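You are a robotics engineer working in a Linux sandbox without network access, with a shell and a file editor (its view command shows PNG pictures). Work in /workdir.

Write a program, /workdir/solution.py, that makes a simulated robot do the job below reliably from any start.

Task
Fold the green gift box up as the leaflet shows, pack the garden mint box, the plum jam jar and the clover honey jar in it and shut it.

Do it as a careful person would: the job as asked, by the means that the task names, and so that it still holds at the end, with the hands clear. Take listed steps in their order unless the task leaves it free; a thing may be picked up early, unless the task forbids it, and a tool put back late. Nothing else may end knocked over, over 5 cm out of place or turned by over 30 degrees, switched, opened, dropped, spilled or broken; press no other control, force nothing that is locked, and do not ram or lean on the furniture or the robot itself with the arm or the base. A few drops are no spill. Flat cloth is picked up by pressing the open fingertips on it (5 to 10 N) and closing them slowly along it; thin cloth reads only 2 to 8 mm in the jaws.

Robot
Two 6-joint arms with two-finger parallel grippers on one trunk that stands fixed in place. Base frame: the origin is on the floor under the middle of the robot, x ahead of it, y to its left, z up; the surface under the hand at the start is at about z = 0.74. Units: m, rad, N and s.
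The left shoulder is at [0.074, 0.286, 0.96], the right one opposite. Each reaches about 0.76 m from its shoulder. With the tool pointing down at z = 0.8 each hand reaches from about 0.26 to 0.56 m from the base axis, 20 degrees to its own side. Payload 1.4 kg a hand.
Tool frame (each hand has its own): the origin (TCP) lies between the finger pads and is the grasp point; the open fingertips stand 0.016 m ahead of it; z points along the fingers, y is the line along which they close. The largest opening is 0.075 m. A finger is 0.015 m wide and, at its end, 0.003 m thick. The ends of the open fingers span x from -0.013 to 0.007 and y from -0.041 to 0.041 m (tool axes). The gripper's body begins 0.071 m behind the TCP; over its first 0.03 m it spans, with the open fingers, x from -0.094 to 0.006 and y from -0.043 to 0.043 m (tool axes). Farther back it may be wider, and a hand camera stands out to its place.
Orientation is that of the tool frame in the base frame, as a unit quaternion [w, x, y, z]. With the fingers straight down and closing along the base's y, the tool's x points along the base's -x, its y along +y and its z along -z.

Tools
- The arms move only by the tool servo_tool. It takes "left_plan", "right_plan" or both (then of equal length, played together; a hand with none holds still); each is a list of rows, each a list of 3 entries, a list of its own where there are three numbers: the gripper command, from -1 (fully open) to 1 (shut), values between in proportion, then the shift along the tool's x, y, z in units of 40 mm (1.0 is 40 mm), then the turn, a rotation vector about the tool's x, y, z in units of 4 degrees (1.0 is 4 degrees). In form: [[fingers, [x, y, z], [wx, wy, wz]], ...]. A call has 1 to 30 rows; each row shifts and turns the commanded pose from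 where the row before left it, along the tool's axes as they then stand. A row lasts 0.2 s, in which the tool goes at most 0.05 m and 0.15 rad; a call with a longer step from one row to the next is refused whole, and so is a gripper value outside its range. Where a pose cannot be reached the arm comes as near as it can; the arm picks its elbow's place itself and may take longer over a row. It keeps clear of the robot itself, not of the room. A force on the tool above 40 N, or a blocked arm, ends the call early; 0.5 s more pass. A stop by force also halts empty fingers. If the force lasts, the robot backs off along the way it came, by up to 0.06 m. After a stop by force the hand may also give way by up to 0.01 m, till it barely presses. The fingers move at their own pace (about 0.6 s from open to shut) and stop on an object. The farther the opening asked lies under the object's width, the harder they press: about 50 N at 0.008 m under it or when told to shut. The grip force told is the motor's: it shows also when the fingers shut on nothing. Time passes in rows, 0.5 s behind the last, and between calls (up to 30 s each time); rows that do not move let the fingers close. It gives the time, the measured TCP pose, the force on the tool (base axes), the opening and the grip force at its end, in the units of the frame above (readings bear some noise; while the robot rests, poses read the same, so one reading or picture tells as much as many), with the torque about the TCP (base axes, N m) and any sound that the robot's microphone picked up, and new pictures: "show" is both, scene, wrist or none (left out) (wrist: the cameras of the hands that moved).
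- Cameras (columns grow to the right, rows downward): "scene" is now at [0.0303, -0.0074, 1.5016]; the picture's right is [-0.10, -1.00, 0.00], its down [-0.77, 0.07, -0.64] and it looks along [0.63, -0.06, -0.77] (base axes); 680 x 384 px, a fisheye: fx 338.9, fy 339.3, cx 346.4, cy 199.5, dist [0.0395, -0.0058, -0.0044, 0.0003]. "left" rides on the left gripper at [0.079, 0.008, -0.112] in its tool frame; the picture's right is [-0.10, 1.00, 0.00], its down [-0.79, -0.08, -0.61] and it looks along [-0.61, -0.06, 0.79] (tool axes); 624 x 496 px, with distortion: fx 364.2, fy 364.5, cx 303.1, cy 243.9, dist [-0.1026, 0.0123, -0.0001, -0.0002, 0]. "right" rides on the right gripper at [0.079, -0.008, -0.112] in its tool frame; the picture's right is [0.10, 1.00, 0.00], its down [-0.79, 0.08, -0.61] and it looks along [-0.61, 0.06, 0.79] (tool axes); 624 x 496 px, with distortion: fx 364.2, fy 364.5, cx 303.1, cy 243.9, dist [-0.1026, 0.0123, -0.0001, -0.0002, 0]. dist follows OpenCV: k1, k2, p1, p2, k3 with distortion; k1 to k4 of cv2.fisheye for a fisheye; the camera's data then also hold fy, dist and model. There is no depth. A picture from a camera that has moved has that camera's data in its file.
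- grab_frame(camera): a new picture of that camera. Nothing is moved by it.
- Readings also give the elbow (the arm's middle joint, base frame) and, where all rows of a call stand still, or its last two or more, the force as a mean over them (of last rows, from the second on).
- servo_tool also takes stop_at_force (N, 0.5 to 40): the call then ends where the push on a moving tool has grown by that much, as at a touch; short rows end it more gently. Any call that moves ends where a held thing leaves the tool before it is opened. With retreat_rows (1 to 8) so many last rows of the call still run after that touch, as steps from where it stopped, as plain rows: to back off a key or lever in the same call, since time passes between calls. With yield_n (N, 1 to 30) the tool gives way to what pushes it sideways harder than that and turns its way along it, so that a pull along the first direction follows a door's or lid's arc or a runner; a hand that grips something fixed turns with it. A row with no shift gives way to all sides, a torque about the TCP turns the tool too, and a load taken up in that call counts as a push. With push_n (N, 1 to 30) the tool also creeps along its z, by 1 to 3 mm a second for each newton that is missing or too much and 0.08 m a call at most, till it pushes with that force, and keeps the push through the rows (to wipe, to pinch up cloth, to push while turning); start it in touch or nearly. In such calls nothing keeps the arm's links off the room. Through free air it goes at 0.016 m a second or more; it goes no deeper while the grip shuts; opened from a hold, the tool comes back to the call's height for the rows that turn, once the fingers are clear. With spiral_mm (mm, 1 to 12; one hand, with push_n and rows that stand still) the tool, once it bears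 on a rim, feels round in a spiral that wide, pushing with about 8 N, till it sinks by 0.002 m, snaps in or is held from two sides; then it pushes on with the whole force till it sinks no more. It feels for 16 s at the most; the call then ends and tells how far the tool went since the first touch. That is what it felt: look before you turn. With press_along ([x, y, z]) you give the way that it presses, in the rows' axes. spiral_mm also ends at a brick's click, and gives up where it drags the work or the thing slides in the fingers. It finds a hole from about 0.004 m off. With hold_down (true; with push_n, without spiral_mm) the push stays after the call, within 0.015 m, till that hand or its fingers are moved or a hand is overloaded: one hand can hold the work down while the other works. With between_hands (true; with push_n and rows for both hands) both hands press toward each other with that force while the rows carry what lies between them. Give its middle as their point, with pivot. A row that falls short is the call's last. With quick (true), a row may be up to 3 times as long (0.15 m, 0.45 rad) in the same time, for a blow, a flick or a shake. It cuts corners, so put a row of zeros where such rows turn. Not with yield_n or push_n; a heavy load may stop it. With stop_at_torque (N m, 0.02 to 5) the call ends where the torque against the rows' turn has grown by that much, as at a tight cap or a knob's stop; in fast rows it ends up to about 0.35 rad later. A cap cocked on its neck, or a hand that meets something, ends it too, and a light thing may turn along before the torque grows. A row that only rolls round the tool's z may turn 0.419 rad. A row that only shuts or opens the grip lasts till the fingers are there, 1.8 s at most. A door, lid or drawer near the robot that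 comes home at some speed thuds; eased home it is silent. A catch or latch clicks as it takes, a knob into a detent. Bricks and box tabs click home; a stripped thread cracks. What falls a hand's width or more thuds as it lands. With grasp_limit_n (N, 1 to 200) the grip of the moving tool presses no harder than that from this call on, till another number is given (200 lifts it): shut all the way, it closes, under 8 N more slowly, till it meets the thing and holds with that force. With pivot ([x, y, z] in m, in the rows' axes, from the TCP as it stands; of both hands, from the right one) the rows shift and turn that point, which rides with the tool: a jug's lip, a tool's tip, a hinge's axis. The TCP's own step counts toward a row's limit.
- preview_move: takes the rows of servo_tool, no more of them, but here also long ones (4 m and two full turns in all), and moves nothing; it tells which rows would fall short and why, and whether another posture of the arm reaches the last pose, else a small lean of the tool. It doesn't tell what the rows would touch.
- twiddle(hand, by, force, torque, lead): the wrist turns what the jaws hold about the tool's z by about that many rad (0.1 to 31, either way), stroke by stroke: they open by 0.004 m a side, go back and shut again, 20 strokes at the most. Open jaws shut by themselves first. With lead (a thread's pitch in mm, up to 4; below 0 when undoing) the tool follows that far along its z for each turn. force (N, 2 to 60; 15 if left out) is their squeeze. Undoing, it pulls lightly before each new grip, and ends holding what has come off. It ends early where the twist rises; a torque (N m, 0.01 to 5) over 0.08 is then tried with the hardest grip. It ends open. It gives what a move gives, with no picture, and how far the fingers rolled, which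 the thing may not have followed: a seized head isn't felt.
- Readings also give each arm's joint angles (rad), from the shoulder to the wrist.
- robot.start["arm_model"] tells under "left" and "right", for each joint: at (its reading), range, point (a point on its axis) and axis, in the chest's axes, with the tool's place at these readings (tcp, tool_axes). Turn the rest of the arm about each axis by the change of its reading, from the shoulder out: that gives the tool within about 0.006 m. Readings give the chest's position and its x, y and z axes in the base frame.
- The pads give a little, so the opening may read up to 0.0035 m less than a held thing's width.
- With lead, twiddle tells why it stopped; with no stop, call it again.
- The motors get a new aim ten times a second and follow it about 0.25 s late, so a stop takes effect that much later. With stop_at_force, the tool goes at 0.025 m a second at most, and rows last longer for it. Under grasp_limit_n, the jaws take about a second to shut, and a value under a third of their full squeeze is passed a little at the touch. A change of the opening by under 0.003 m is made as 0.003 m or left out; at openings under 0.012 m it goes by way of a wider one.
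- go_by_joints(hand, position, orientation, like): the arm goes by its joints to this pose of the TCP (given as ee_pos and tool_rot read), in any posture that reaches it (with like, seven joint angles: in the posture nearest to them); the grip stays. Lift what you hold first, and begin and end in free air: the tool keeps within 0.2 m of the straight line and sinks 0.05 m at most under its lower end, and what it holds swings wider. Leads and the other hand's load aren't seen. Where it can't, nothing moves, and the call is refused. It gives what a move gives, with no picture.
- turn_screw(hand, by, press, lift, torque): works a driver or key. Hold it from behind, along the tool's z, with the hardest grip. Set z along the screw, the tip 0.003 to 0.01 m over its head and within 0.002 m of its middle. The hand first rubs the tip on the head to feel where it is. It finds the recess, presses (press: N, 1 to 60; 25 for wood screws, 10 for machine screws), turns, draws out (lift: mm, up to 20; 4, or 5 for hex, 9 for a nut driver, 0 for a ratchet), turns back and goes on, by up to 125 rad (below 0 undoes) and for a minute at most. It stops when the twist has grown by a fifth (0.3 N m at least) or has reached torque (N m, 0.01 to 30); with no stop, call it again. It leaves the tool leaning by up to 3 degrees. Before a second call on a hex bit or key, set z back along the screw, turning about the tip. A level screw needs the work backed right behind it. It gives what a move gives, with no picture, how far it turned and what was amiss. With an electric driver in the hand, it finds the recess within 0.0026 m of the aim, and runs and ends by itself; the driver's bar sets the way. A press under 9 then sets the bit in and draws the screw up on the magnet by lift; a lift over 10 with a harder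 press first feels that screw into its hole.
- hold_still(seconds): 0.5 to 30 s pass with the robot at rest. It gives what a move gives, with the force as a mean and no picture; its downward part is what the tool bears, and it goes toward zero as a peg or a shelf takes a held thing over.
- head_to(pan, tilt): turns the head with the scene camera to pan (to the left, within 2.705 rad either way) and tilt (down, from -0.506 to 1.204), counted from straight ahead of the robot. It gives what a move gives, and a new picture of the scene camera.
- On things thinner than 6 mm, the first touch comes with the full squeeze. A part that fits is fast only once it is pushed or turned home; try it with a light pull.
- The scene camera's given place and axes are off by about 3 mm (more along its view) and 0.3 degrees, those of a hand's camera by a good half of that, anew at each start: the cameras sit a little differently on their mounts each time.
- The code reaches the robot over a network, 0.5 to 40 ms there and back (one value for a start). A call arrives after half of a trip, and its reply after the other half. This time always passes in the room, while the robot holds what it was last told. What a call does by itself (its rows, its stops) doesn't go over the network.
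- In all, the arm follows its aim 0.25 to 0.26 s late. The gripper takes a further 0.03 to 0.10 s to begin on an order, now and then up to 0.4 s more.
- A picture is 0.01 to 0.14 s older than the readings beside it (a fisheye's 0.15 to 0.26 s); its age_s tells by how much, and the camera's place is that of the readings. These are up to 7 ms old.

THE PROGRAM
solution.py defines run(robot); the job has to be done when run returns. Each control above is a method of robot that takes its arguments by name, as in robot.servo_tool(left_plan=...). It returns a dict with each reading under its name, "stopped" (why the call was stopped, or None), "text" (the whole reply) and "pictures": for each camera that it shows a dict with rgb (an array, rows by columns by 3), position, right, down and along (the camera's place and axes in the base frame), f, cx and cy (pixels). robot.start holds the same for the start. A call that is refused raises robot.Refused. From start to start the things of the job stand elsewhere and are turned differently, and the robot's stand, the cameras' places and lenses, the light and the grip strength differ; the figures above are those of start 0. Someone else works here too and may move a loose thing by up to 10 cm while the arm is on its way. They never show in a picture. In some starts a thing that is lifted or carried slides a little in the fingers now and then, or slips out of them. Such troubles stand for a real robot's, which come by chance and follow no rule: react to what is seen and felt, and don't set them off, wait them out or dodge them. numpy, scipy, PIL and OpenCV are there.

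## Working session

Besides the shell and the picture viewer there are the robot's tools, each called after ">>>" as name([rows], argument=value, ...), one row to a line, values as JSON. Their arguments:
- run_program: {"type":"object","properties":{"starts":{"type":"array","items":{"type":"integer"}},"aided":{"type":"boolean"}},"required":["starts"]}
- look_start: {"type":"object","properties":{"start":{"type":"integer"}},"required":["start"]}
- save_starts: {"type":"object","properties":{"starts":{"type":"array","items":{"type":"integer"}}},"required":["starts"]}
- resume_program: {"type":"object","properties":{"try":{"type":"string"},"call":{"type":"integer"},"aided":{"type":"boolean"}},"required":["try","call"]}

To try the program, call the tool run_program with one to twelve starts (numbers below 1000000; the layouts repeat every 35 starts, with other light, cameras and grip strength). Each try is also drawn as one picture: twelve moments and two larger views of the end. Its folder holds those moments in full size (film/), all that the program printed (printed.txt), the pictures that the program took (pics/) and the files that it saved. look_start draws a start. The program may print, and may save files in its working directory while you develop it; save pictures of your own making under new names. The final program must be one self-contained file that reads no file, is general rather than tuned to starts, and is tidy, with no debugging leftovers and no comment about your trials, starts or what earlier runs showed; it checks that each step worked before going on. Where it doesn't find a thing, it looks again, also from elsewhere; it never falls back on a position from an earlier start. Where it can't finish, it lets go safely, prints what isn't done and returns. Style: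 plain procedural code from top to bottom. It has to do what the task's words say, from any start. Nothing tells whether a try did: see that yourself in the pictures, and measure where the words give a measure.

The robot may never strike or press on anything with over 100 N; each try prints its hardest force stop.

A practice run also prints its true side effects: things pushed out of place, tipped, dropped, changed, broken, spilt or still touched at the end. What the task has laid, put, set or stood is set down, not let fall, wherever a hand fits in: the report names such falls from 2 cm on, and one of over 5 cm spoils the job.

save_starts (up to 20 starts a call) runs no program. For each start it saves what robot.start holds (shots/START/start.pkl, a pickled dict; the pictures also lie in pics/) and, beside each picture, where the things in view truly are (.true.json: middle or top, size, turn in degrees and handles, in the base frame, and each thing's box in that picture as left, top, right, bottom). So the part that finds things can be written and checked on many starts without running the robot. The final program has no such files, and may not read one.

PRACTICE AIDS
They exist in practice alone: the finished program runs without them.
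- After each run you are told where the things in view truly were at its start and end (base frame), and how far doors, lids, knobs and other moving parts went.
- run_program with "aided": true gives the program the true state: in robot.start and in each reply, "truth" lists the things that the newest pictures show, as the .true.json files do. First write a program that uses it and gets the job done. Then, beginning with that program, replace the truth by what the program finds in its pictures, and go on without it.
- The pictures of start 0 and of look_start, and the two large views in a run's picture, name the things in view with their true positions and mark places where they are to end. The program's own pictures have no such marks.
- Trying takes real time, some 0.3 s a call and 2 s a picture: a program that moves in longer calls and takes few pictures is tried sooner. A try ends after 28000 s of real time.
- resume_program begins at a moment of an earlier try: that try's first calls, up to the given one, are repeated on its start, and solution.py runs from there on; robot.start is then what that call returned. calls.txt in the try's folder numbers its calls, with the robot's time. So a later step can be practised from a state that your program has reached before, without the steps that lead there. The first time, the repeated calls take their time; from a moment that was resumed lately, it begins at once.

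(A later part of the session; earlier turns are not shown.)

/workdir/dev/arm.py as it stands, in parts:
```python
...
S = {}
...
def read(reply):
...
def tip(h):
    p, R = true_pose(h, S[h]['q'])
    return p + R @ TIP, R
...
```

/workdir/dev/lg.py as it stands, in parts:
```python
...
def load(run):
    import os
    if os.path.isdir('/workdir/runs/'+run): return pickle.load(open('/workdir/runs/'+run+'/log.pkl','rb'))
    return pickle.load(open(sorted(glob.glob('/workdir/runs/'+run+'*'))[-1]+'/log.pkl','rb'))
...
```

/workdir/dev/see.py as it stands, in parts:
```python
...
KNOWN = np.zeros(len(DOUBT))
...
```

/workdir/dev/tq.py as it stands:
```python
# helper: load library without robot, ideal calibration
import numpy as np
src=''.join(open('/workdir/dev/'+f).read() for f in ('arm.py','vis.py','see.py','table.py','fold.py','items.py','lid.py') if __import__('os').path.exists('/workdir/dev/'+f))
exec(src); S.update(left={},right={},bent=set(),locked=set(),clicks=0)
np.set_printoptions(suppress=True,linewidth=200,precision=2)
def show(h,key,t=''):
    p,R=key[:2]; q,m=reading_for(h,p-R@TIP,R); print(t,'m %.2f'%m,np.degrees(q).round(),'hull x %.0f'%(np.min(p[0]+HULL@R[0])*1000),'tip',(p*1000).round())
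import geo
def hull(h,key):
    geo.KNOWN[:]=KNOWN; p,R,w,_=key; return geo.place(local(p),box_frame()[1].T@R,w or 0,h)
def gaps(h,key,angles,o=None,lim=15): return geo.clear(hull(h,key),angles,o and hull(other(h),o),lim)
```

>>> run_program(starts=[22,5,17,7,15,26], aided=true)

```text
start 22: the program ran to its end; ended at 1346 s after 1177 calls; force stops 0; side effects: none; picture: runs/088_start22/film.png
truly, at the start (base frame, m): green gift box middle [0.391, 0.318, 0.741], turned -124.0 degrees; garden mint box middle [0.277, -0.127, 0.758], turned 128.0 degrees; green gift box inside top [0.394, 0.316, 0.743], turned -124.0 degrees; plum jam jar middle [0.409, -0.026, 0.764], turned 128.0 degrees; clover honey jar middle [0.343, -0.076, 0.764], turned 128.0 degrees; preserves tray middle [0.341, -0.078, 0.745], turned 128.0 degrees; green gift box front wall middle [0.316, 0.368, 0.741], turned to 0.0 degrees (shut 90.0, open 0.0); green gift box right front ear middle [0.249, 0.268, 0.741], turned to -0.0 degrees (shut 90.0, open 0.0); green gift box right outer wall middle [0.318, 0.21, 0.741], turned to -0.0 degrees (shut 90.0, open 0.0); green gift box right inner wall middle [0.279, 0.153, 0.741], turned to 0.0 degrees (shut 90.0, open 0.0); green gift box right wall top middle [0.298, 0.181, 0.741], turned to 0.0 degrees (shut 90.0, open 0.0); green gift box back wall middle [0.466, 0.267, 0.741], turned to -0.0 degrees (shut 90.0, open 0.0); green gift box right back ear middle [0.397, 0.167, 0.741], turned to 0.0 degrees (shut 90.0, open 0.0); green gift box left front ear middle [0.385, 0.468, 0.741], turned to -0.0 degrees (shut 90.0, open 0.0); green gift box left outer wall middle [0.464, 0.425, 0.741], turned to -0.0 degrees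 (shut 90.0, open 0.0); green gift box right lid wing middle [0.478, 0.125, 0.741], turned to 0.0 degrees (shut 90.0, open 0.0)
truly, at the end (base frame, m): green gift box middle [0.409, 0.164, 0.741], turned -88.0 degrees; garden mint box middle [0.429, 0.119, 0.756], turned -178.0 degrees; clover honey jar middle [0.396, 0.202, 0.762], turned 163.0 degrees; green gift box left wall top middle [0.405, 0.259, 0.805], turned to 87.6 degrees (shut 90.0, open 0.0); green gift box left outer wall middle [0.405, 0.262, 0.773], turned to 89.6 degrees (shut 90.0, open 0.0); green gift box left inner wall middle [0.405, 0.255, 0.774], turned to 91.7 degrees (shut 90.0, open 0.0); green gift box left lid wing middle [0.406, 0.248, 0.779], turned to 95.6 degrees (shut 90.0, open 0.0); green gift box lid middle [0.41, 0.164, 0.802], turned to 91.1 degrees (shut 90.0, open 0.0); green gift box front wall middle [0.35, 0.161, 0.773], turned to 89.2 degrees (shut 90.0, open 0.0); green gift box tuck flap middle [0.353, 0.161, 0.772], turned to 88.5 degrees (shut 90.0, open 0.0); green gift box right wall top middle [0.413, 0.068, 0.805], turned to 86.6 degrees (shut 90.0, open 0.0); preserves tray middle [0.341, -0.098, 0.745], turned 128.0 degrees; green gift box right inner wall middle [0.413, 0.072, 0.774], turned to 92.7 degrees (shut 90.0, open 0.0); green gift box right front ear middle [0.38, 0.067, 0.772], turned to 89.5 degrees (shut 90.0, open 0.0)
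truly, parts that move: green gift box front wall turns from 90 (shut) to 0 (open) degrees: 0 at the start, 0 to 145.3 on the way, 89.2 at the end; green gift box right front ear turns from 90 (shut) to 0 (open) degrees: -0 at the start, -24.5 to 156.9 on the way, 89.5 at the end; green gift box right outer wall turns from 90 (shut) to 0 (open) degrees: -0 at the start, -0.1 to 90.7 on the way, 89.6 at the end; green gift box right inner wall turns from 90 (shut) to 0 (open) degrees: 0 at the start, 0 to 138.7 on the way, 92.7 at the end; green gift box right wall top turns from 90 (shut) to 0 (open) degrees: 0 at the start, -0.9 to 89.8 on the way, 86.6 at the end; green gift box back wall turns from 90 (shut) to 0 (open) degrees: -0 at the start, -0.2 to 91.2 on the way, 91.2 at the end; green gift box right back ear turns from 90 (shut) to 0 (open) degrees: 0 at the start, 0 to 149.1 on the way, 89.5 at the end; green gift box left front ear turns from 90 (shut) to 0 (open) degrees: -0 at the start, -24.5 to 154.9 on the way, 89.5 at the end

start 5: the program ran to its end; ended at 997 s after 830 calls; force stops 0; side effects: gift honey is still touched; gift tea is still touched; picture: runs/088_start5/film.png
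truly, at the start (base frame, m): green gift box middle [0.359, 0.138, 0.741], turned -82.0 degrees; garden mint box middle [0.359, -0.195, 0.758], turned 62.0 degrees; green gift box inside top [0.363, 0.138, 0.743], turned -82.0 degrees; plum jam jar middle [0.505, -0.274, 0.764], turned 62.0 degrees; clover honey jar middle [0.432, -0.234, 0.764], turned 62.0 degrees; green gift box front wall middle [0.27, 0.125, 0.741], turned to 0.0 degrees (shut 90.0, open 0.0); green gift box right front ear middle [0.288, 0.005, 0.741], turned to -0.0 degrees (shut 90.0, open 0.0); green gift box right outer wall middle [0.378, 0.009, 0.741], turned to -0.0 degrees (shut 90.0, open 0.0); green gift box right wall top middle [0.383, -0.026, 0.741], turned to 0.0 degrees (shut 90.0, open 0.0); green gift box back wall middle [0.449, 0.151, 0.741], turned to -0.0 degrees (shut 90.0, open 0.0); preserves tray middle [0.43, -0.233, 0.745], turned 62.0 degrees; green gift box right back ear middle [0.465, 0.03, 0.741], turned to 0.0 degrees (shut 90.0, open 0.0); green gift box right inner wall middle [0.388, -0.06, 0.741], turned to 0.0 degrees (shut 90.0, open 0.0); green gift box left front ear middle [0.253, 0.245, 0.741], turned to -0.0 degrees (shut 90.0, open 0.0); green gift box left outer wall middle [0.34, 0.266, 0.741], turned to -0.0 degrees (shut 90.0, open 0.0); green gift box left back ear middle [0.43, 0.27, 0.741], turned to 0.0 degrees (shut 90.0, open 0.0)
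truly, at the end (base frame, m): green gift box middle [0.393, 0.118, 0.741], turned -82.0 degrees; garden mint box middle [0.397, -0.209, 0.758], turned 56.0 degrees; green gift box inside top [0.397, 0.118, 0.743], turned -82.0 degrees; plum jam jar middle [0.501, -0.282, 0.764], turned 60.0 degrees; clover honey jar middle [0.426, -0.246, 0.764], turned 63.0 degrees; preserves tray middle [0.427, -0.239, 0.745], turned 60.0 degrees; green gift box right outer wall middle [0.407, 0.02, 0.773], turned to 89.6 degrees (shut 90.0, open 0.0); green gift box right wall top middle [0.407, 0.024, 0.805], turned to 87.7 degrees (shut 90.0, open 0.0); green gift box right inner wall middle [0.406, 0.027, 0.774], turned to 91.6 degrees (shut 90.0, open 0.0); green gift box right lid wing middle [0.47, 0.018, 0.863], turned to -1.1 degrees (shut 90.0, open 0.0); green gift box left lid wing middle [0.437, 0.236, 0.863], turned to 1.5 degrees (shut 90.0, open 0.0); green gift box left wall top middle [0.379, 0.212, 0.805], turned to 89.5 degrees (shut 90.0, open 0.0); green gift box front wall middle [0.334, 0.109, 0.773], turned to 89.3 degrees (shut 90.0, open 0.0); green gift box left front ear middle [0.346, 0.207, 0.772], turned to 89.5 degrees (shut 90.0, open 0.0); green gift box left inner wall middle [0.38, 0.208, 0.774], turned to 89.8 degrees (shut 90.0, open 0.0); green gift box left back ear middle [0.412, 0.217, 0.772], turned to 89.5 degrees (shut 90.0, open 0.0)
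truly, parts that move: green gift box front wall turns from 90 (shut) to 0 (open) degrees: 0 at the start, 0 to 143.9 on the way, 89.3 at the end; green gift box right front ear turns from 90 (shut) to 0 (open) degrees: -0 at the start, -20.5 to 156 on the way, 89.5 at the end; green gift box right outer wall turns from 90 (shut) to 0 (open) degrees: -0 at the start, -0.1 to 90.4 on the way, 89.6 at the end; green gift box right wall top turns from 90 (shut) to 0 (open) degrees: 0 at the start, -2 to 90.3 on the way, 87.7 at the end; green gift box back wall turns from 90 (shut) to 0 (open) degrees: -0 at the start, -0.2 to 91.2 on the way, 89.3 at the end; green gift box right back ear turns from 90 (shut) to 0 (open) degrees: 0 at the start, 0 to 149.1 on the way, 89.5 at the end; green gift box right inner wall turns from 90 (shut) to 0 (open) degrees: 0 at the start, 0 to 139.7 on the way, 91.6 at the end; green gift box left front ear turns from 90 (shut) to 0 (open) degrees: -0 at the start, -20.5 to 154.6 on the way, 89.5 at the end
RuntimeError: something is in the way at the garden mint box

start 17: the program ran to its end; ended at 1345 s after 1128 calls; force stops 1, the hardest at 40 N; side effects: none; picture: runs/088_start17/film.png
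truly, at the start (base frame, m): green gift box middle [0.36, 0.221, 0.741], turned -83.0 degrees; garden mint box middle [0.593, -0.155, 0.758], turned -49.0 degrees; green gift box inside top [0.364, 0.221, 0.743], turned -83.0 degrees; plum jam jar middle [0.466, -0.263, 0.764], turned -50.0 degrees; clover honey jar middle [0.529, -0.209, 0.764], turned -49.0 degrees; green gift box right front ear middle [0.286, 0.09, 0.741], turned to -0.0 degrees (shut 90.0, open 0.0); green gift box front wall middle [0.27, 0.21, 0.741], turned to 0.0 degrees (shut 90.0, open 0.0); green gift box right outer wall middle [0.375, 0.092, 0.741], turned to -0.0 degrees (shut 90.0, open 0.0); green gift box right wall top middle [0.38, 0.057, 0.741], turned to 0.0 degrees (shut 90.0, open 0.0); green gift box right inner wall middle [0.384, 0.023, 0.741], turned to 0.0 degrees (shut 90.0, open 0.0); green gift box right back ear middle [0.463, 0.111, 0.741], turned to 0.0 degrees (shut 90.0, open 0.0); green gift box left front ear middle [0.257, 0.33, 0.741], turned to -0.0 degrees (shut 90.0, open 0.0); green gift box back wall middle [0.45, 0.232, 0.741], turned to -0.0 degrees (shut 90.0, open 0.0); green gift box left outer wall middle [0.344, 0.35, 0.741], turned to -0.0 degrees (shut 90.0, open 0.0); green gift box right lid wing middle [0.552, 0.133, 0.741], turned to 0.0 degrees (shut 90.0, open 0.0); green gift box left wall top middle [0.34, 0.384, 0.741], turned to 0.0 degrees (shut 90.0, open 0.0)
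truly, at the end (base frame, m): green gift box middle [0.42, 0.167, 0.741], turned -87.0 degrees; garden mint box middle [0.436, 0.125, 0.756], turned -177.0 degrees; clover honey jar middle [0.405, 0.205, 0.762], turned -57.0 degrees; green gift box left wall top middle [0.414, 0.262, 0.805], turned to 88.0 degrees (shut 90.0, open 0.0); green gift box left outer wall middle [0.414, 0.266, 0.773], turned to 89.6 degrees (shut 90.0, open 0.0); green gift box left lid wing middle [0.416, 0.251, 0.779], turned to 97.8 degrees (shut 90.0, open 0.0); green gift box lid middle [0.42, 0.167, 0.802], turned to 91.1 degrees (shut 90.0, open 0.0); green gift box front wall middle [0.361, 0.164, 0.773], turned to 89.2 degrees (shut 90.0, open 0.0); green gift box tuck flap middle [0.364, 0.164, 0.772], turned to 88.5 degrees (shut 90.0, open 0.0); preserves tray middle [0.531, -0.208, 0.745], turned -49.0 degrees; green gift box right wall top middle [0.426, 0.072, 0.805], turned to 87.6 degrees (shut 90.0, open 0.0); green gift box right inner wall middle [0.425, 0.076, 0.774], turned to 91.8 degrees (shut 90.0, open 0.0); green gift box right front ear middle [0.393, 0.07, 0.772], turned to 89.5 degrees (shut 90.0, open 0.0); green gift box right outer wall middle [0.426, 0.069, 0.773], turned to 89.6 degrees (shut 90.0, open 0.0)
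truly, parts that move: green gift box right front ear turns from 90 (shut) to 0 (open) degrees: -0 at the start, -70.7 to 157.1 on the way, 89.5 at the end; green gift box front wall turns from 90 (shut) to 0 (open) degrees: 0 at the start, 0 to 158.8 on the way, 89.2 at the end; green gift box right outer wall turns from 90 (shut) to 0 (open) degrees: -0 at the start, -0.1 to 90.4 on the way, 89.6 at the end; green gift box right wall top turns from 90 (shut) to 0 (open) degrees: 0 at the start, -1.8 to 90.2 on the way, 87.6 at the end; green gift box right inner wall turns from 90 (shut) to 0 (open) degrees: 0 at the start, 0 to 138.9 on the way, 91.8 at the end; green gift box right back ear turns from 90 (shut) to 0 (open) degrees: 0 at the start, 0 to 149.4 on the way, 89.5 at the end; green gift box left front ear turns from 90 (shut) to 0 (open) degrees: -0 at the start, -70.7 to 155.2 on the way, 89.5 at the end; green gift box back wall turns from 90 (shut) to 0 (open) degrees: -0 at the start, -1.4 to 91.2 on the way, 91.2 at the end

start 7: the program ran to its end; ended at 1497 s after 1404 calls; force stops 0; side effects: none; picture: runs/088_start7/film.png
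truly, at the start (base frame, m): green gift box middle [0.343, 0.3, 0.741], turned -101.0 degrees; garden mint box middle [0.371, -0.236, 0.758], turned -172.0 degrees; green gift box inside top [0.346, 0.299, 0.743], turned -101.0 degrees; plum jam jar middle [0.348, -0.072, 0.764], turned -172.0 degrees; clover honey jar middle [0.36, -0.154, 0.764], turned -172.0 degrees; green gift box right inner wall middle [0.305, 0.104, 0.741], turned to 0.0 degrees (shut 90.0, open 0.0); green gift box right outer wall middle [0.318, 0.172, 0.741], turned to -0.0 degrees (shut 90.0, open 0.0); green gift box right front ear middle [0.232, 0.198, 0.741], turned to -0.0 degrees (shut 90.0, open 0.0); preserves tray middle [0.36, -0.156, 0.745], turned -172.0 degrees; green gift box right wall top middle [0.311, 0.138, 0.741], turned to 0.0 degrees (shut 90.0, open 0.0); green gift box front wall middle [0.254, 0.317, 0.741], turned to 0.0 degrees (shut 90.0, open 0.0); green gift box right back ear middle [0.407, 0.164, 0.741], turned to 0.0 degrees (shut 90.0, open 0.0); green gift box back wall middle [0.432, 0.283, 0.741], turned to -0.0 degrees (shut 90.0, open 0.0); green gift box right lid wing middle [0.498, 0.157, 0.741], turned to 0.0 degrees (shut 90.0, open 0.0); green gift box left front ear middle [0.278, 0.436, 0.741], turned to -0.0 degrees (shut 90.0, open 0.0); green gift box left outer wall middle [0.367, 0.428, 0.741], turned to -0.0 degrees (shut 90.0, open 0.0)
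truly, at the end (base frame, m): green gift box middle [0.414, 0.168, 0.741], turned -88.0 degrees; garden mint box middle [0.429, 0.126, 0.756], turned -177.0 degrees; clover honey jar middle [0.4, 0.207, 0.762], turned -179.0 degrees; green gift box left wall top middle [0.411, 0.263, 0.805], turned to 86.4 degrees (shut 90.0, open 0.0); green gift box left outer wall middle [0.411, 0.267, 0.773], turned to 89.6 degrees (shut 90.0, open 0.0); green gift box left lid wing middle [0.412, 0.255, 0.779], turned to 89.1 degrees (shut 90.0, open 0.0); green gift box left inner wall middle [0.411, 0.259, 0.774], turned to 92.9 degrees (shut 90.0, open 0.0); green gift box lid middle [0.414, 0.168, 0.802], turned to 91.1 degrees (shut 90.0, open 0.0); green gift box front wall middle [0.355, 0.166, 0.773], turned to 89.2 degrees (shut 90.0, open 0.0); green gift box tuck flap middle [0.358, 0.166, 0.772], turned to 88.5 degrees (shut 90.0, open 0.0); preserves tray middle [0.373, -0.167, 0.745], turned -173.0 degrees; green gift box right wall top middle [0.417, 0.073, 0.805], turned to 84.8 degrees (shut 90.0, open 0.0); green gift box right inner wall middle [0.417, 0.077, 0.774], turned to 94.5 degrees (shut 90.0, open 0.0)
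truly, parts that move: green gift box right inner wall turns from 90 (shut) to 0 (open) degrees: 0 at the start, 0 to 138.3 on the way, 94.5 at the end; green gift box right outer wall turns from 90 (shut) to 0 (open) degrees: -0 at the start, -0 to 90.5 on the way, 89.6 at the end; green gift box right front ear turns from 90 (shut) to 0 (open) degrees: -0 at the start, -27.9 to 154.2 on the way, 89.5 at the end; green gift box right wall top turns from 90 (shut) to 0 (open) degrees: 0 at the start, -0.4 to 90.3 on the way, 84.8 at the end; green gift box front wall turns from 90 (shut) to 0 (open) degrees: 0 at the start, 0 to 146.6 on the way, 89.2 at the end; green gift box right back ear turns from 90 (shut) to 0 (open) degrees: 0 at the start, 0 to 149.4 on the way, 89.5 at the end; green gift box back wall turns from 90 (shut) to 0 (open) degrees: -0 at the start, -0.3 to 91.8 on the way, 91.2 at the end; green gift box right lid wing turns from 90 (shut) to 0 (open) degrees: 0 at the start, -5.2 to 157.9 on the way, 89.1 at the end

start 15: the program ran to its end; ended at 1300 s after 1088 calls; force stops 0; side effects: none; picture: runs/088_start15/film.png
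truly, at the start (base frame, m): green gift box middle [0.328, 0.26, 0.741], turned -89.0 degrees; garden mint box middle [0.312, -0.044, 0.758], turned 11.0 degrees; green gift box inside top [0.332, 0.26, 0.743], turned -89.0 degrees; plum jam jar middle [0.343, -0.207, 0.764], turned 11.0 degrees; clover honey jar middle [0.328, -0.125, 0.764], turned 11.0 degrees; preserves tray middle [0.327, -0.123, 0.745], turned 11.0 degrees; green gift box right inner wall middle [0.333, 0.061, 0.741], turned to 0.0 degrees (shut 90.0, open 0.0); green gift box right wall top middle [0.332, 0.095, 0.741], turned to 0.0 degrees (shut 90.0, open 0.0); green gift box right front ear middle [0.242, 0.136, 0.741], turned to -0.0 degrees (shut 90.0, open 0.0); green gift box right outer wall middle [0.332, 0.13, 0.741], turned to -0.0 degrees (shut 90.0, open 0.0); green gift box front wall middle [0.238, 0.258, 0.741], turned to 0.0 degrees (shut 90.0, open 0.0); green gift box back wall middle [0.419, 0.262, 0.741], turned to -0.0 degrees (shut 90.0, open 0.0); green gift box left outer wall middle [0.325, 0.39, 0.741], turned to -0.0 degrees (shut 90.0, open 0.0); green gift box right back ear middle [0.421, 0.141, 0.741], turned to 0.0 degrees (shut 90.0, open 0.0); green gift box left front ear middle [0.236, 0.379, 0.741], turned to -0.0 degrees (shut 90.0, open 0.0); green gift box left back ear middle [0.414, 0.383, 0.741], turned to 0.0 degrees (shut 90.0, open 0.0)
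truly, at the end (base frame, m): green gift box middle [0.417, 0.169, 0.741], turned -85.0 degrees; garden mint box middle [0.429, 0.129, 0.756], turned 3.0 degrees; clover honey jar middle [0.401, 0.208, 0.762], turned -37.0 degrees; green gift box left wall top middle [0.408, 0.264, 0.805], turned to 87.6 degrees (shut 90.0, open 0.0); green gift box left outer wall middle [0.408, 0.267, 0.773], turned to 89.6 degrees (shut 90.0, open 0.0); green gift box left lid wing middle [0.41, 0.256, 0.779], turned to 89.1 degrees (shut 90.0, open 0.0); green gift box left inner wall middle [0.409, 0.26, 0.774], turned to 91.7 degrees (shut 90.0, open 0.0); green gift box lid middle [0.417, 0.169, 0.802], turned to 91.2 degrees (shut 90.0, open 0.0); green gift box front wall middle [0.358, 0.164, 0.773], turned to 89.3 degrees (shut 90.0, open 0.0); green gift box tuck flap middle [0.361, 0.164, 0.772], turned to 88.4 degrees (shut 90.0, open 0.0); preserves tray middle [0.336, -0.138, 0.745], turned 8.0 degrees; green gift box right wall top middle [0.426, 0.074, 0.805], turned to 87.2 degrees (shut 90.0, open 0.0); green gift box right inner wall middle [0.425, 0.078, 0.774], turned to 92.1 degrees (shut 90.0, open 0.0)
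truly, parts that move: green gift box right inner wall turns from 90 (shut) to 0 (open) degrees: 0 at the start, 0 to 140.1 on the way, 92.1 at the end; green gift box right wall top turns from 90 (shut) to 0 (open) degrees: 0 at the start, -1.3 to 90.3 on the way, 87.2 at the end; green gift box right front ear turns from 90 (shut) to 0 (open) degrees: -0 at the start, -24.6 to 156.6 on the way, 89.5 at the end; green gift box right outer wall turns from 90 (shut) to 0 (open) degrees: -0 at the start, -0.1 to 90.4 on the way, 89.6 at the end; green gift box front wall turns from 90 (shut) to 0 (open) degrees: 0 at the start, 0 to 145.4 on the way, 89.3 at the end; green gift box back wall turns from 90 (shut) to 0 (open) degrees: -0 at the start, -0.2 to 91.2 on the way, 91.1 at the end; green gift box left outer wall turns from 90 (shut) to 0 (open) degrees: -0 at the start, -0 to 90.5 on the way, 89.6 at the end; green gift box right back ear turns from 90 (shut) to 0 (open) degrees: 0 at the start, 0 to 149 on the way, 89.5 at the end

start 26: the program ran to its end; ended at 1324 s after 1118 calls; force stops 0; side effects: none; picture: runs/088_start26/film.png
truly, at the start (base frame, m): green gift box middle [0.489, 0.353, 0.741], turned -135.0 degrees; garden mint box middle [0.372, 0.013, 0.758], turned 56.0 degrees; green gift box inside top [0.492, 0.35, 0.743], turned -135.0 degrees; plum jam jar middle [0.51, -0.08, 0.764], turned 56.0 degrees; clover honey jar middle [0.441, -0.033, 0.764], turned 56.0 degrees; green gift box right inner wall middle [0.35, 0.211, 0.741], turned to 0.0 degrees (shut 90.0, open 0.0); green gift box right wall top middle [0.374, 0.235, 0.741], turned to 0.0 degrees (shut 90.0, open 0.0); green gift box right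 front ear middle [0.341, 0.329, 0.741], turned to -0.0 degrees (shut 90.0, open 0.0); green gift box right outer wall middle [0.398, 0.26, 0.741], turned to -0.0 degrees (shut 90.0, open 0.0); green gift box right back ear middle [0.468, 0.204, 0.741], turned to 0.0 degrees (shut 90.0, open 0.0); green gift box front wall middle [0.425, 0.416, 0.741], turned to 0.0 degrees (shut 90.0, open 0.0); green gift box back wall middle [0.554, 0.289, 0.741], turned to -0.0 degrees (shut 90.0, open 0.0); green gift box right lid wing middle [0.54, 0.148, 0.741], turned to 0.0 degrees (shut 90.0, open 0.0); green gift box lid middle [0.617, 0.227, 0.741], turned to -0.0 degrees (shut 90.0, open 0.0); preserves tray middle [0.439, -0.032, 0.745], turned 56.0 degrees; green gift box left front ear middle [0.511, 0.502, 0.741], turned to -0.0 degrees (shut 90.0, open 0.0)
truly, at the end (base frame, m): green gift box middle [0.407, 0.175, 0.741], turned -87.0 degrees; garden mint box middle [0.412, 0.131, 0.756], turned 1.0 degrees; clover honey jar middle [0.392, 0.211, 0.762], turned 55.0 degrees; green gift box left wall top middle [0.403, 0.27, 0.805], turned to 88.3 degrees (shut 90.0, open 0.0); green gift box left outer wall middle [0.402, 0.273, 0.773], turned to 89.6 degrees (shut 90.0, open 0.0); green gift box left lid wing middle [0.404, 0.26, 0.779], turned to 94.8 degrees (shut 90.0, open 0.0); green gift box lid middle [0.408, 0.175, 0.802], turned to 91.1 degrees (shut 90.0, open 0.0); green gift box front wall middle [0.348, 0.172, 0.773], turned to 89.2 degrees (shut 90.0, open 0.0); green gift box tuck flap middle [0.351, 0.172, 0.772], turned to 88.5 degrees (shut 90.0, open 0.0); green gift box right wall top middle [0.412, 0.08, 0.805], turned to 86.5 degrees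 (shut 90.0, open 0.0); green gift box right inner wall middle [0.412, 0.084, 0.774], turned to 92.8 degrees (shut 90.0, open 0.0); green gift box right front ear middle [0.379, 0.078, 0.772], turned to 89.5 degrees (shut 90.0, open 0.0); green gift box right outer wall middle [0.412, 0.076, 0.773], turned to 89.6 degrees (shut 90.0, open 0.0)
truly, parts that move: green gift box right inner wall turns from 90 (shut) to 0 (open) degrees: 0 at the start, 0 to 139.8 on the way, 92.8 at the end; green gift box right wall top turns from 90 (shut) to 0 (open) degrees: 0 at the start, -1.1 to 89.1 on the way, 86.5 at the end; green gift box right front ear turns from 90 (shut) to 0 (open) degrees: -0 at the start, -74.3 to 156.7 on the way, 89.5 at the end; green gift box right outer wall turns from 90 (shut) to 0 (open) degrees: -0 at the start, -0 to 90.4 on the way, 89.6 at the end; green gift box right back ear turns from 90 (shut) to 0 (open) degrees: 0 at the start, 0 to 149.9 on the way, 89.5 at the end; green gift box front wall turns from 90 (shut) to 0 (open) degrees: 0 at the start, 0 to 159.9 on the way, 89.2 at the end; green gift box back wall turns from 90 (shut) to 0 (open) degrees: -0 at the start, -0.3 to 91.2 on the way, 91.2 at the end; green gift box right lid wing turns from 90 (shut) to 0 (open) degrees: 0 at the start, -5.3 to 155.9 on the way, 90.5 at the end
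```

```bash
cd /workdir/dev && cat > sm <<'E'
#!/bin/sh
# sm RUNPREFIX: retries, stops, errors, final state
for d in /workdir/runs/$1*; do echo "== $(basename $d)"; grep -E '^Try|STOP|Error|out of reach|thud' $d/out.txt | sed -E 's/  */ /g' | cut -c1-150 | uniq -c | sed -E 's/^ *//' | head -${N:-12}; grep -E '^item' $d/out.txt | grep -E ' s ' | awk '{print $3,$NF}' | tail -3 | tr '\n' ' '; grep -E '^L.*lid_is_down' $d/out.txt | grep -oE '[0-9]+/[0-9]+,[0-9/]+ lid [0-9]+\(-?[0-9]+\)' | tr '\n' ' '; echo; done
E
chmod +x sm; ./sm 088; W=170 ./lk 088_start5 740 900 '^item|^!|^Try|move_item|withdraw' | head -40
```

```text
== 088_start15
plum 0 clove 0 clove 0 271/4,224/15 lid 88(91) 
== 088_start17
1 ! #376 raise_front:15 STOP stopped in row 5 (left hand): the force on the tool passed its limit at 40 N (the readings are from after the 
1 Trying again, as a move was cut short
1 Trying again, as a place is out of the right arm's reach
plum 0 clove 0 clove 0 283/0,205/17 lid 89(91) 
== 088_start22
plum 0 clove 0 clove 0 278/4,221/14 lid 89(91) 
== 088_start26
1 ! #308 pinch:29 STOP stopped in row 2 (left hand): the held thing left the tool; the commanded pose is now the measured one
1 Trying again, as the tuck flap is not in the hand
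plum 0 clove 0 clove 0 277/5,202/10 lid 87(91) 
== 088_start5
1 Trying again, as the garden mint box is not in the hand
1 Trying again, as something is in the way at the garden mint box
1  raise RuntimeError(trouble)
1 RuntimeError: something is in the way at the garden mint box
garde 0 garde 0 garde 0 
== 088_start7
1 ! #351 pinch:29 STOP stopped in row 2 (right hand): the held thing left the tool; the commanded pose is now the measured one
1 Trying again, as the right tabs have not clicked
4 Trying again, as the box is not seen as expected
plum 0 clove 0 clove 0 270/3,213/5 lid 89(91) 
item #762 garde s 1.11 ('err', ([2., 3]), -2) true [0.356, -0.199, 0.758] 0
item #766 garde r 1.17 ('err', ([0., 7]), -2) true [0.356, -0.199, 0.758] 0
 m #768 move_item:4 r [301.3 -83 52.1] err [-1 -4 -5] F [-0 -1 2] w 71.6 0.1
 m #770 move_item:5 settled r [301.8 -79.1 55.8] err [-0 -0 -1] F [-1 1 -1] w 71.6 0.1
 m #771 move_item:6 r [302.6 -84.3 27.5] err [0 -5 11] F [2 -16 31] w 70.8 0.0
 m #771 move_item:7 settled r [302.6 -84.3 27.5] err [0 -5 11] F [2 -16 31] w 70.8 0.0
 m #772 move_item:9 r [311.6 -58.9 30.4] err [9 20 13] F [4 -10 22] w 25.2 12.8
Trying again, as the garden mint box is not in the hand
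 m #776 withdraw:4 r [307.8 -57 33.2] err [-3 1 2] F [0 -1 2] w 34.2 0.1
 m #777 withdraw:9 r [322.5 -70.6 56.8] err [-1 1 -3] F [-1 2 -1] w 34.2 0.0
 m #778 withdraw:9 r [334.1 -82.6 75.7] err [-2 3 -2] F [-1 2 -1] w 34.2 0.0
 m #779 withdraw:9 r [335.1 -83.8 147.7] err [-2 2 -2] F [-0 0 -2] w 34.2 0.2
item #788 garde s 1.12 ('err', ([2., 2]), -2) true [0.394, -0.212, 0.758] 0
item #792 garde r 1.16 ('err', ([0., 6]), -2) true [0.394, -0.212, 0.758] 0
 m #794 move_item:4 r [320.1 -44.8 52.5] err [-2 -2 -4] F [-1 0 1] w 69.0 0.1
 m #797 move_item:5 settled r [322.3 -41.8 57.2] err [1 1 0] F [-0 2 -2] w 69.0 0.1
 m #798 move_item:6 r [317 -22 34.1] err [-5 21 17] F [2 -1 11] w 69.0 0.1
 m #801 move_item:7 settled r [316.8 -26.7 28] err [-5 16 11] F [1 -1 23] w 69.0 0.6
Trying again, as something is in the way at the garden mint box
 m #805 withdraw:4 r [313.6 -18.8 36.2] err [-3 8 8] F [2 -2 6] w 74.8 0.0
 m #806 withdraw:9 r [329.2 -37.7 53.3] err [-1 2 -3] F [-0 3 -1] w 75.0 0.1
 m #807 withdraw:9 r [343.7 -51.2 71.8] err [-1 2 -2] F [0 2 -0] w 75.0 0.0
 m #808 withdraw:9 r [343 -50.8 148.4] err [-1 2 -2] F [-1 1 -2] w 75.0 0.0
item #817 garde s 1.12 ('err', ([2., 3]), -5) true [0.395, -0.209, 0.758] 0
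item #821 garde r 1.16 ('err', ([0., 7]), -1) true [0.395, -0.209, 0.758] 0
 m #823 move_item:4 r [316 -41.4 53.9] err [-2 -0 -3] F [-1 1 1] w 69.0 0.1
 m #826 move_item:5 settled r [318.1 -41.9 55.6] err [0 -1 -1] F [-0 2 -1] w 69.0 0.1
 m #827 move_item:6 r [316 -24.1 28.2] err [-2 17 11] F [-2 -0 7] w 68.8 0.0
 m #830 move_item:7 settled r [316.6 -26.7 25] err [-1 15 8] F [-1 0 12] w 69.0 0.1
 set_in = move_item(name, *found)
 File "solution.py", line 1321, in move_item
```

View /workdir/runs/088_start5/film.png

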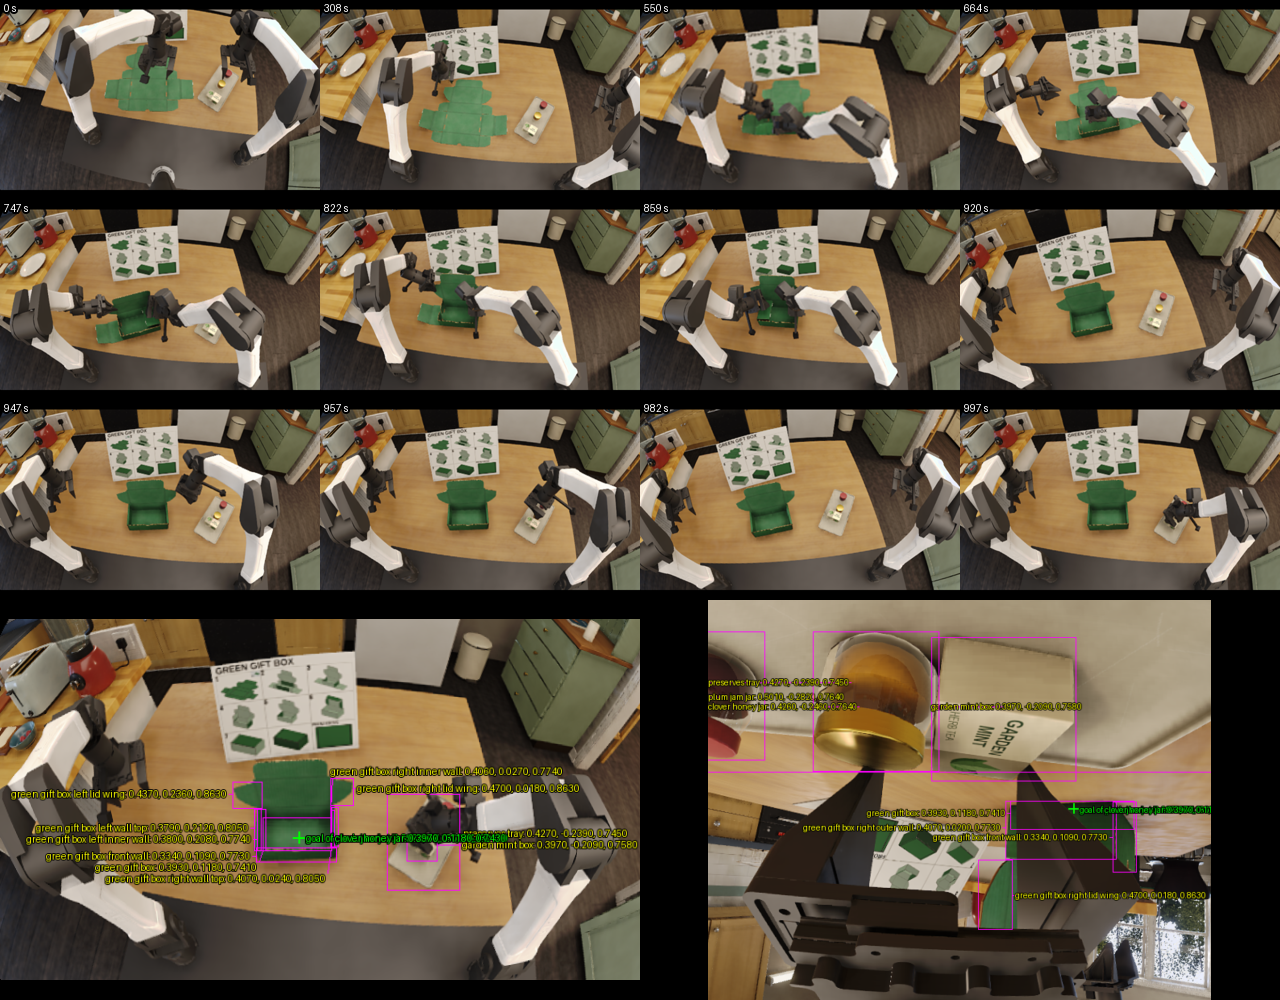

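```bash
cd /workdir/dev && cat lg.py; cat hit.py | head -30; cat > t25.py <<'E'
exec(open('/workdir/dev/tq.py').read())
from lg import load
import sys
log=load(sys.argv[1])
for n in map(int,sys.argv[2:]):
    e=log[n][3]; KNOWN[:]=e['known']; read(e); p,R=tip('right'); q=S['right']['q']
    print(n,log[n][1],(p*1000).round(),'read',(np.array(e['right_ee_pos'])*1000).round(),'q',np.degrees(q).round(),'z',R[:,2].round(2),'x',R[:,0].round(2),'F',e['right_wrist_force'],e['right_torque'],e['right_width'], e['text'].split('\n')[0][:80])
E
python3 t25.py 088_start5 765 768 770 771 772 798; python3 dr.py 088_start5 766 792 >/dev/null 2>&1; RAW=1 python3 dr.py 088_start5 766 788 792 >/dev/null
```

```text
import pickle,glob,cv2,numpy as np
def load(run):
    import os
    if os.path.isdir('/workdir/runs/'+run): return pickle.load(open('/workdir/runs/'+run+'/log.pkl','rb'))
    return pickle.load(open(sorted(glob.glob('/workdir/runs/'+run+'*'))[-1]+'/log.pkl','rb'))
def rgb(p):
    p=dict(p); p['rgb']=cv2.imdecode(p['rgb'],1)[:,:,::-1].copy()
    for k in('position','right','down','along','dist'): p[k]=np.array(p[k],float)
    return p
# hit.py RUN hand n... : clearances of the logged pose from the true box
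import sys,re
exec(open('/workdir/dev/tq.py').read())
from lg import load
TN={'front wall':'front','back wall':'back','lid':'lid','tuck flap':'tuck'}
for _s in SIDE: TN.update({_s+' front ear':_s+' front ear',_s+' back ear':_s+' back ear',_s+' outer wall':_s+' outer',_s+' wall top':_s+' top',_s+' inner wall':_s+' inner',_s+' lid wing':_s+' wing'})
log=load(sys.argv[1]); h=sys.argv[2]; T={}; want=[int(a) for a in sys.argv[3:]]; sc=[]
for n,name,kw,d in log[:max(want)+1]:
    if d['pictures']:
        for t in d.get('truth',[]):
            k=t['name'].replace('green gift box','').strip()
            if k in TN: T[TN[k]]=t['now']
    if 'left_joint angles' in d: last=d
    if n in want:
        KNOWN[:]=d['known']; read(last); geo.KNOWN[:]=KNOWN; p,R=tip(h); G=geo.place(local(p),box_frame()[1].T@R,S[h]['width'],h)
        print(n,d['at'],local(p).round(),geo.clear(G,T,lim=25)); sc.append((dict(T),[G]))
geo.draw(sc,c=(-60*SIDE[h],30,120))
765 servo_tool [ 349. -208.  870.] read [ 351. -206.  887.] q [ 18.   8. 116.  45. -10. -39.] z [ 0.08  0.15 -0.99] x [-0.52 -0.84 -0.17] F [-0.2, 0.0, 0.5] [-0.03, 0.03, -0.03] 0.0748 time_s: 924.9
768 servo_tool [ 356. -189.  792.] read [ 355. -194.  814.] q [ 10.   8. 144.   0. -29. -42.] z [ 0.29  0.5  -0.82] x [-0.43 -0.69 -0.58] F [-0.6, 0.4, 1.5] [-0.08, 0.08, -0.01] 0.0716 time_s: 926.8
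770 servo_tool [ 360. -189.  796.] read [ 358. -195.  817.] q [ 10.   7. 144.  -0. -29. -41.] z [ 0.31  0.5  -0.81] x [-0.44 -0.68 -0.59] F [1.0, 0.7, -0.8] [0.07, -0.05, 0.04] 0.0716 time_s: 928.6
771 servo_tool [ 355. -190.  768.] read [ 354. -196.  789.] q [  9.  13. 146.  -7. -29. -41.] z [ 0.29  0.5  -0.82] x [-0.44 -0.69 -0.58] F [-15.3, -4.4, 30.7] [-0.62, -0.63, -0.43] 0.0708 time_s: 930.2
772 servo_tool [ 381. -195.  770.] read [ 378. -201.  792.] q [  8.  14. 146. -14. -27. -42.] z [ 0.39  0.48 -0.79] x [-0.4  -0.68 -0.61] F [-6.5, -3.4, 18.5] [-0.2, -0.09, -0.1] 0.0252 time_s: 936.7
798 servo_tool [ 418. -195.  774.] read [ 415. -204.  796.] q [  6.  20. 136. -10. -32. -44.] z [ 0.38  0.52 -0.76] x [-0.39 -0.66 -0.64] F [-0.7, -1.7, 11.4] [0.06, 0.27, 0.11] 0.069 time_s: 964.0
```

View /workdir/dev/t.jpg

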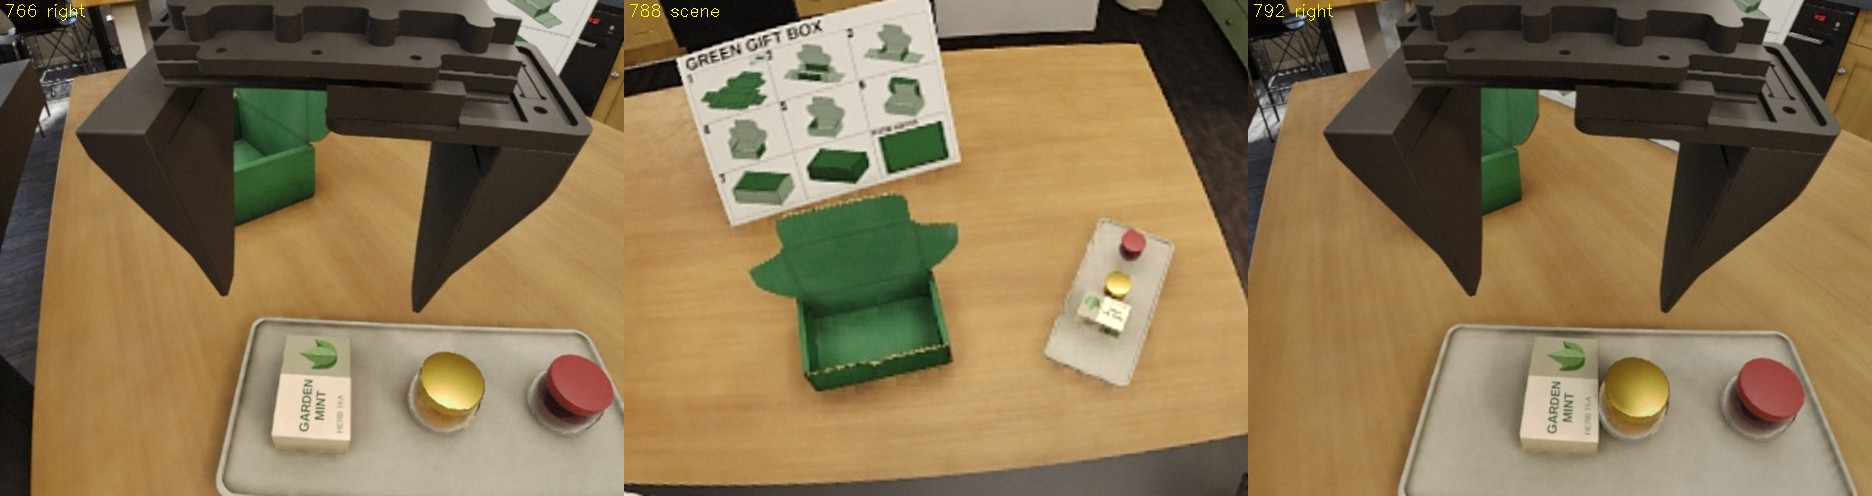

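```bash
cd /workdir/dev && for r in 088_start17 088_start26 088_start15; do echo == $r; W=140 ./lk $r 330 480 'raise_front|^Try|^!|persist|hold_base:[67]' | sed 's/raise_front/rf/' | head -${H:-30}; done | head -75
```

```text
== 088_start17
 m #350 hold_base:6 l [-79.7 29.9 7.7] err [-1 -2 5] F [-2 -2 12] w 0.0 42.1
 m #351 hold_base:7 l [-80.5 29.1 6.5] err [-1 -3 4] F [-2 -3 22] w 0.0 41.8
 m #352 hold_base:7 l [-80.9 28.6 5.5] err [-2 -3 2] F [-3 -3 26] w 0.0 41.8
 m #352 hold_base:7 bear 22 l [-80.9 28.6 5.5] err [-2 -3 2] F [-3 -3 26] w 0.0 41.8
L #356 rf:10 367 152 -79 err -1 6 -0 162/0,52/0 | F=31 ri=21 rbe=87 li=24 lbe=86 lw=19
 m #358 rf:11 r [-20.1 -85.4 22.4] err [-1 -2 -1] F [0 1 1] w 74.7 0.0
 m #362 rf:12 settled r [-18.7 -82.9 23.3] err [0 1 0] F [-2 2 -2] w 74.7 0.1
 m #364 rf:15 r [-14.9 -42.8 53.9] err [4 -4 -6] F [-0 -3 -0] w 59.9 1.7
 m #367 rf:16 settled r [-15.2 -40.6 55.5] err [4 -2 -5] F [1 -2 -4] w 59.9 2.2
 m #368 rf:15 r [-13.9 -32.5 56.7] err [5 1 -4] F [-1 -2 -0] w 45.8 2.3
 m #371 rf:16 settled r [-15.1 -30.7 58.7] err [4 3 -2] F [1 -2 -2] w 45.8 2.0
 m #372 rf:15 r [-14 -18.5 52.3] err [5 2 -4] F [1 -3 3] w 40.3 1.5
 m #375 rf:16 settled r [-23.3 -15.7 61.4] err [-4 5 5] F [-1 -1 -1] w 40.1 0.8
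! #376 rf:15 STOP stopped in row 5 (left hand): the force on the tool passed its limit at 40 N (the readings are from after the 
Trying again, as a move was cut short
L #391 persist:18 409 161 -80 err 0 5 -0 307/0,132/1,151/3 F 81(31) lfe -4(-4) rfe -4(-4) | rfe=-4 F=31 ri=21 rbe=87 lfe=-4 li=24 lbe=86 lw=
 m #405 hold_base:6 l [-78.3 30.2 7.3] err [1 -2 4] F [-2 -1 10] w 0.0 45.6
 m #406 hold_base:7 l [-79.6 29.6 6] err [-1 -2 3] F [-2 -2 22] w 0.0 45.4
 m #407 hold_base:7 l [-80.5 26 3.4] err [-1 -6 0] F [-2 -3 27] w 0.0 45.5
 m #407 hold_base:7 bear 22 l [-80.5 26 3.4] err [-1 -6 0] F [-2 -3 27] w 0.0 45.5
L #410 rf:10 410 163 -80 err 1 7 -0 208/0,67/5 | rfe=-4 F=81 ri=21 rbe=87 lfe=-4 li=24 lbe=86 lw=19
 m #411 rf:11 r [-17.3 -53.8 55.4] err [2 -5 -4] F [0 1 1] w 63.5 0.1
 m #413 rf:12 settled r [-20 -48.6 59.7] err [-1 0 1] F [2 -3 1] w 63.5 0.0
 m #415 rf:15 r [-17.9 -40.8 61.7] err [1 -2 2] F [0 -3 1] w 59.7 0.1
 m #418 rf:16 settled r [-17.5 -36.2 60] err [2 2 -0] F [2 -1 -2] w 59.7 0.3
 m #419 rf:15 r [-17.2 -33.4 60.2] err [2 -0 -1] F [-2 1 -0] w 44.6 0.2
 m #419 rf:16 settled r [-17.2 -33.4 60.2] err [2 -0 -1] F [-2 1 -0] w 44.6 0.2
 m #420 rf:15 r [-12.2 -15.1 55.5] err [7 6 -1] F [-0 -2 2] w 39.0 1.1
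 m #423 rf:16 settled r [-17.8 -20 55.1] err [1 1 -1] F [0 -1 3] w 39.0 0.5
 m #424 rf:15 r [-11.5 -14.6 35] err [8 -7 -5] F [5 -11 13] w 27.0 1.2
== 088_start26
 m #402 hold_base:6 l [-77.8 28.5 5.8] err [1 -4 3] F [-1 -2 8] w 0.0 36.8
 m #403 hold_base:7 l [-78.2 27 4.3] err [1 -5 1] F [-1 -1 17] w 0.0 37.2
 m #404 hold_base:7 l [-78.6 23.7 0.3] err [0 -8 -3] F [-2 -2 28] w 0.0 37.1
 m #404 hold_base:7 bear 27 l [-78.6 23.7 0.3] err [0 -8 -3] F [-2 -2 28] w 0.0 37.1
L #408 rf:10 385 133 -94 err 3 2 -0 148/32,52/16 | ri=21 rbe=87 F=35 li=26 lbe=86 lw=12
 m #409 rf:11 r [-16.1 -81.9 22] err [3 -0 -5] F [-0 0 1] w 74.9 0.0
 m #411 rf:12 settled r [-19.6 -82.3 26.5] err [-0 -0 -0] F [-1 0 -2] w 74.9 0.1
 m #413 rf:15 r [-18.8 -42.1 56.2] err [0 -3 -4] F [-3 -4 -2] w 60.4 2.3
 m #415 rf:16 settled r [-18.2 -38 58.9] err [1 1 -1] F [-1 -4 -2] w 60.6 1.8
 m #416 rf:15 r [-15.7 -28.5 57.9] err [3 5 -3] F [-3 -2 -0] w 45.6 1.6
 m #419 rf:16 settled r [-16.5 -30.6 59.5] err [3 3 -1] F [-0 -2 -0] w 45.4 1.4
 m #420 rf:15 r [-15.7 -18.2 52.8] err [3 3 -3] F [0 -4 5] w 39.9 1.3
 m #423 rf:16 settled r [-16.5 -17.2 55] err [3 4 -1] F [1 -1 0] w 39.7 0.3
 m #424 rf:15 r [-12.5 -8.1 33.6] err [7 -0 -6] F [5 -8 12] w 27.0 0.8
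 m #427 rf:16 settled r [-14.2 -7.4 37] err [5 1 -3] F [5 -6 7] w 27.2 0.5
 T #429 rf:18 ([0.386, 0.129, 0.741], -92.0, 0) ri=21 rfe=-18 rbe=87 F=143 lfe=-18 li=26 lbe=86 lw=12
 m #432 rf:20 r [-18.8 -47.2 118.5] err [0 3 -2] F [1 -1 -2] w 60.4 0.0
L #434 rf:21 390 131 -92 err 4 2 0 179/28,48/6 F 85(85) lfe -4(-7) rfe -5(-7) | ri=21 rfe=-7 rbe=87 F=85 lfe=-7 li=26 lbe=86 lw=12
L #437 rf:10 391 130 -92 err 5 1 0 222/40,42/16 | ri=21 rfe=-7 rbe=87 F=85 lfe=-7 li=26 lbe=86 lw=12
 m #438 rf:11 r [-17.9 -49.4 57.2] err [1 -3 -3] F [-0 1 1] w 60.4 0.0
 m #441 rf:12 settled r [-16.2 -45.1 57.9] err [3 1 -2] F [2 -2 0] w 60.4 0.0
 m #443 rf:15 r [-19.1 -38.3 64.3] err [0 0 4] F [1 -2 0] w 60.4 0.3
 m #445 rf:16 settled r [-18 -39.4 59.1] err [1 -1 -1] F [-1 -1 -2] w 60.4 0.1
 m #446 rf:15 r [-16.3 -32.5 57.8] err [3 1 -3] F [-2 0 0] w 45.4 0.4
 m #447 rf:16 settled r [-17.5 -32.4 59.3] err [2 1 -2] F [-3 0 -2] w 45.4 0.6
 m #448 rf:15 r [-14.8 -17.4 53.7] err [4 4 -2] F [-1 -1 2] w 39.7 0.6
 m #451 rf:16 settled r [-17.3 -19.5 55.3] err [2 1 -1] F [-0 -2 -0] w 39.7 0.3
 m #452 rf:15 r [-11 -7.6 30.7] err [8 -1 -5] F [9 -11 18] w 24.9 0.1
 m #452 rf:16 settled r [-11 -7.6 30.7] err [8 -1 -5] F [9 -11 18] w 24.9 0.1
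 T #454 rf:18 ([0.387, 0.128, 0.741], -92.0, 0) ri=21 rfe=-74 rbe=87 F=160 lfe=-74 li=26 lbe=86 lw=12
== 088_start15
 m #376 hold_base:6 l [-79.8 30.8 6.5] err [-1 -1 4] F [-2 -2 10] w 0.0 37.6
 m #377 hold_base:7 l [-80.7 29.6 4.8] err [-2 -2 2] F [-1 -1 17] w 0.0 37.4
 m #378 hold_base:7 l [-81.2 24.4 0.8] err [-2 -8 -2] F [-2 -1 27] w 0.0 37.4
 m #378 hold_base:7 bear 27 l [-81.2 24.4 0.8] err [-2 -8 -2] F [-2 -1 27] w 0.0 37.4
L #382 rf:10 361 147 -81 err -2 2 -0 138/2,72/0 | ri=26 F=33 rbe=86 lbe=86 li=26 lw=12
 m #384 rf:11 r [-18 -85.8 20.9] err [1 -3 -4] F [1 1 2] w 74.2 0.1
 m #386 rf:12 settled r [-19.5 -83.8 23.6] err [-0 -1 -1] F [-2 1 -2] w 74.2 0.0
 m #388 rf:15 r [-17 -41.2 55.8] err [2 -3 -4] F [-1 -2 -1] w 60.1 1.2
 m #391 rf:16 settled r [-16.8 -38.7 58.1] err [2 -0 -2] F [-1 -2 -4] w 60.1 1.7
 m #392 rf:15 r [-15.5 -31.9 58.8] err [4 1 -2] F [-2 -2 -1] w 45.7 2.5
 m #395 rf:16 settled r [-16.4 -32.3 59.8] err [3 1 -1] F [2 -4 -2] w 45.7 2.4
 m #396 rf:15 r [-15.1 -18.3 54.3] err [4 3 -2] F [1 -3 3] w 40.3 1.5
```

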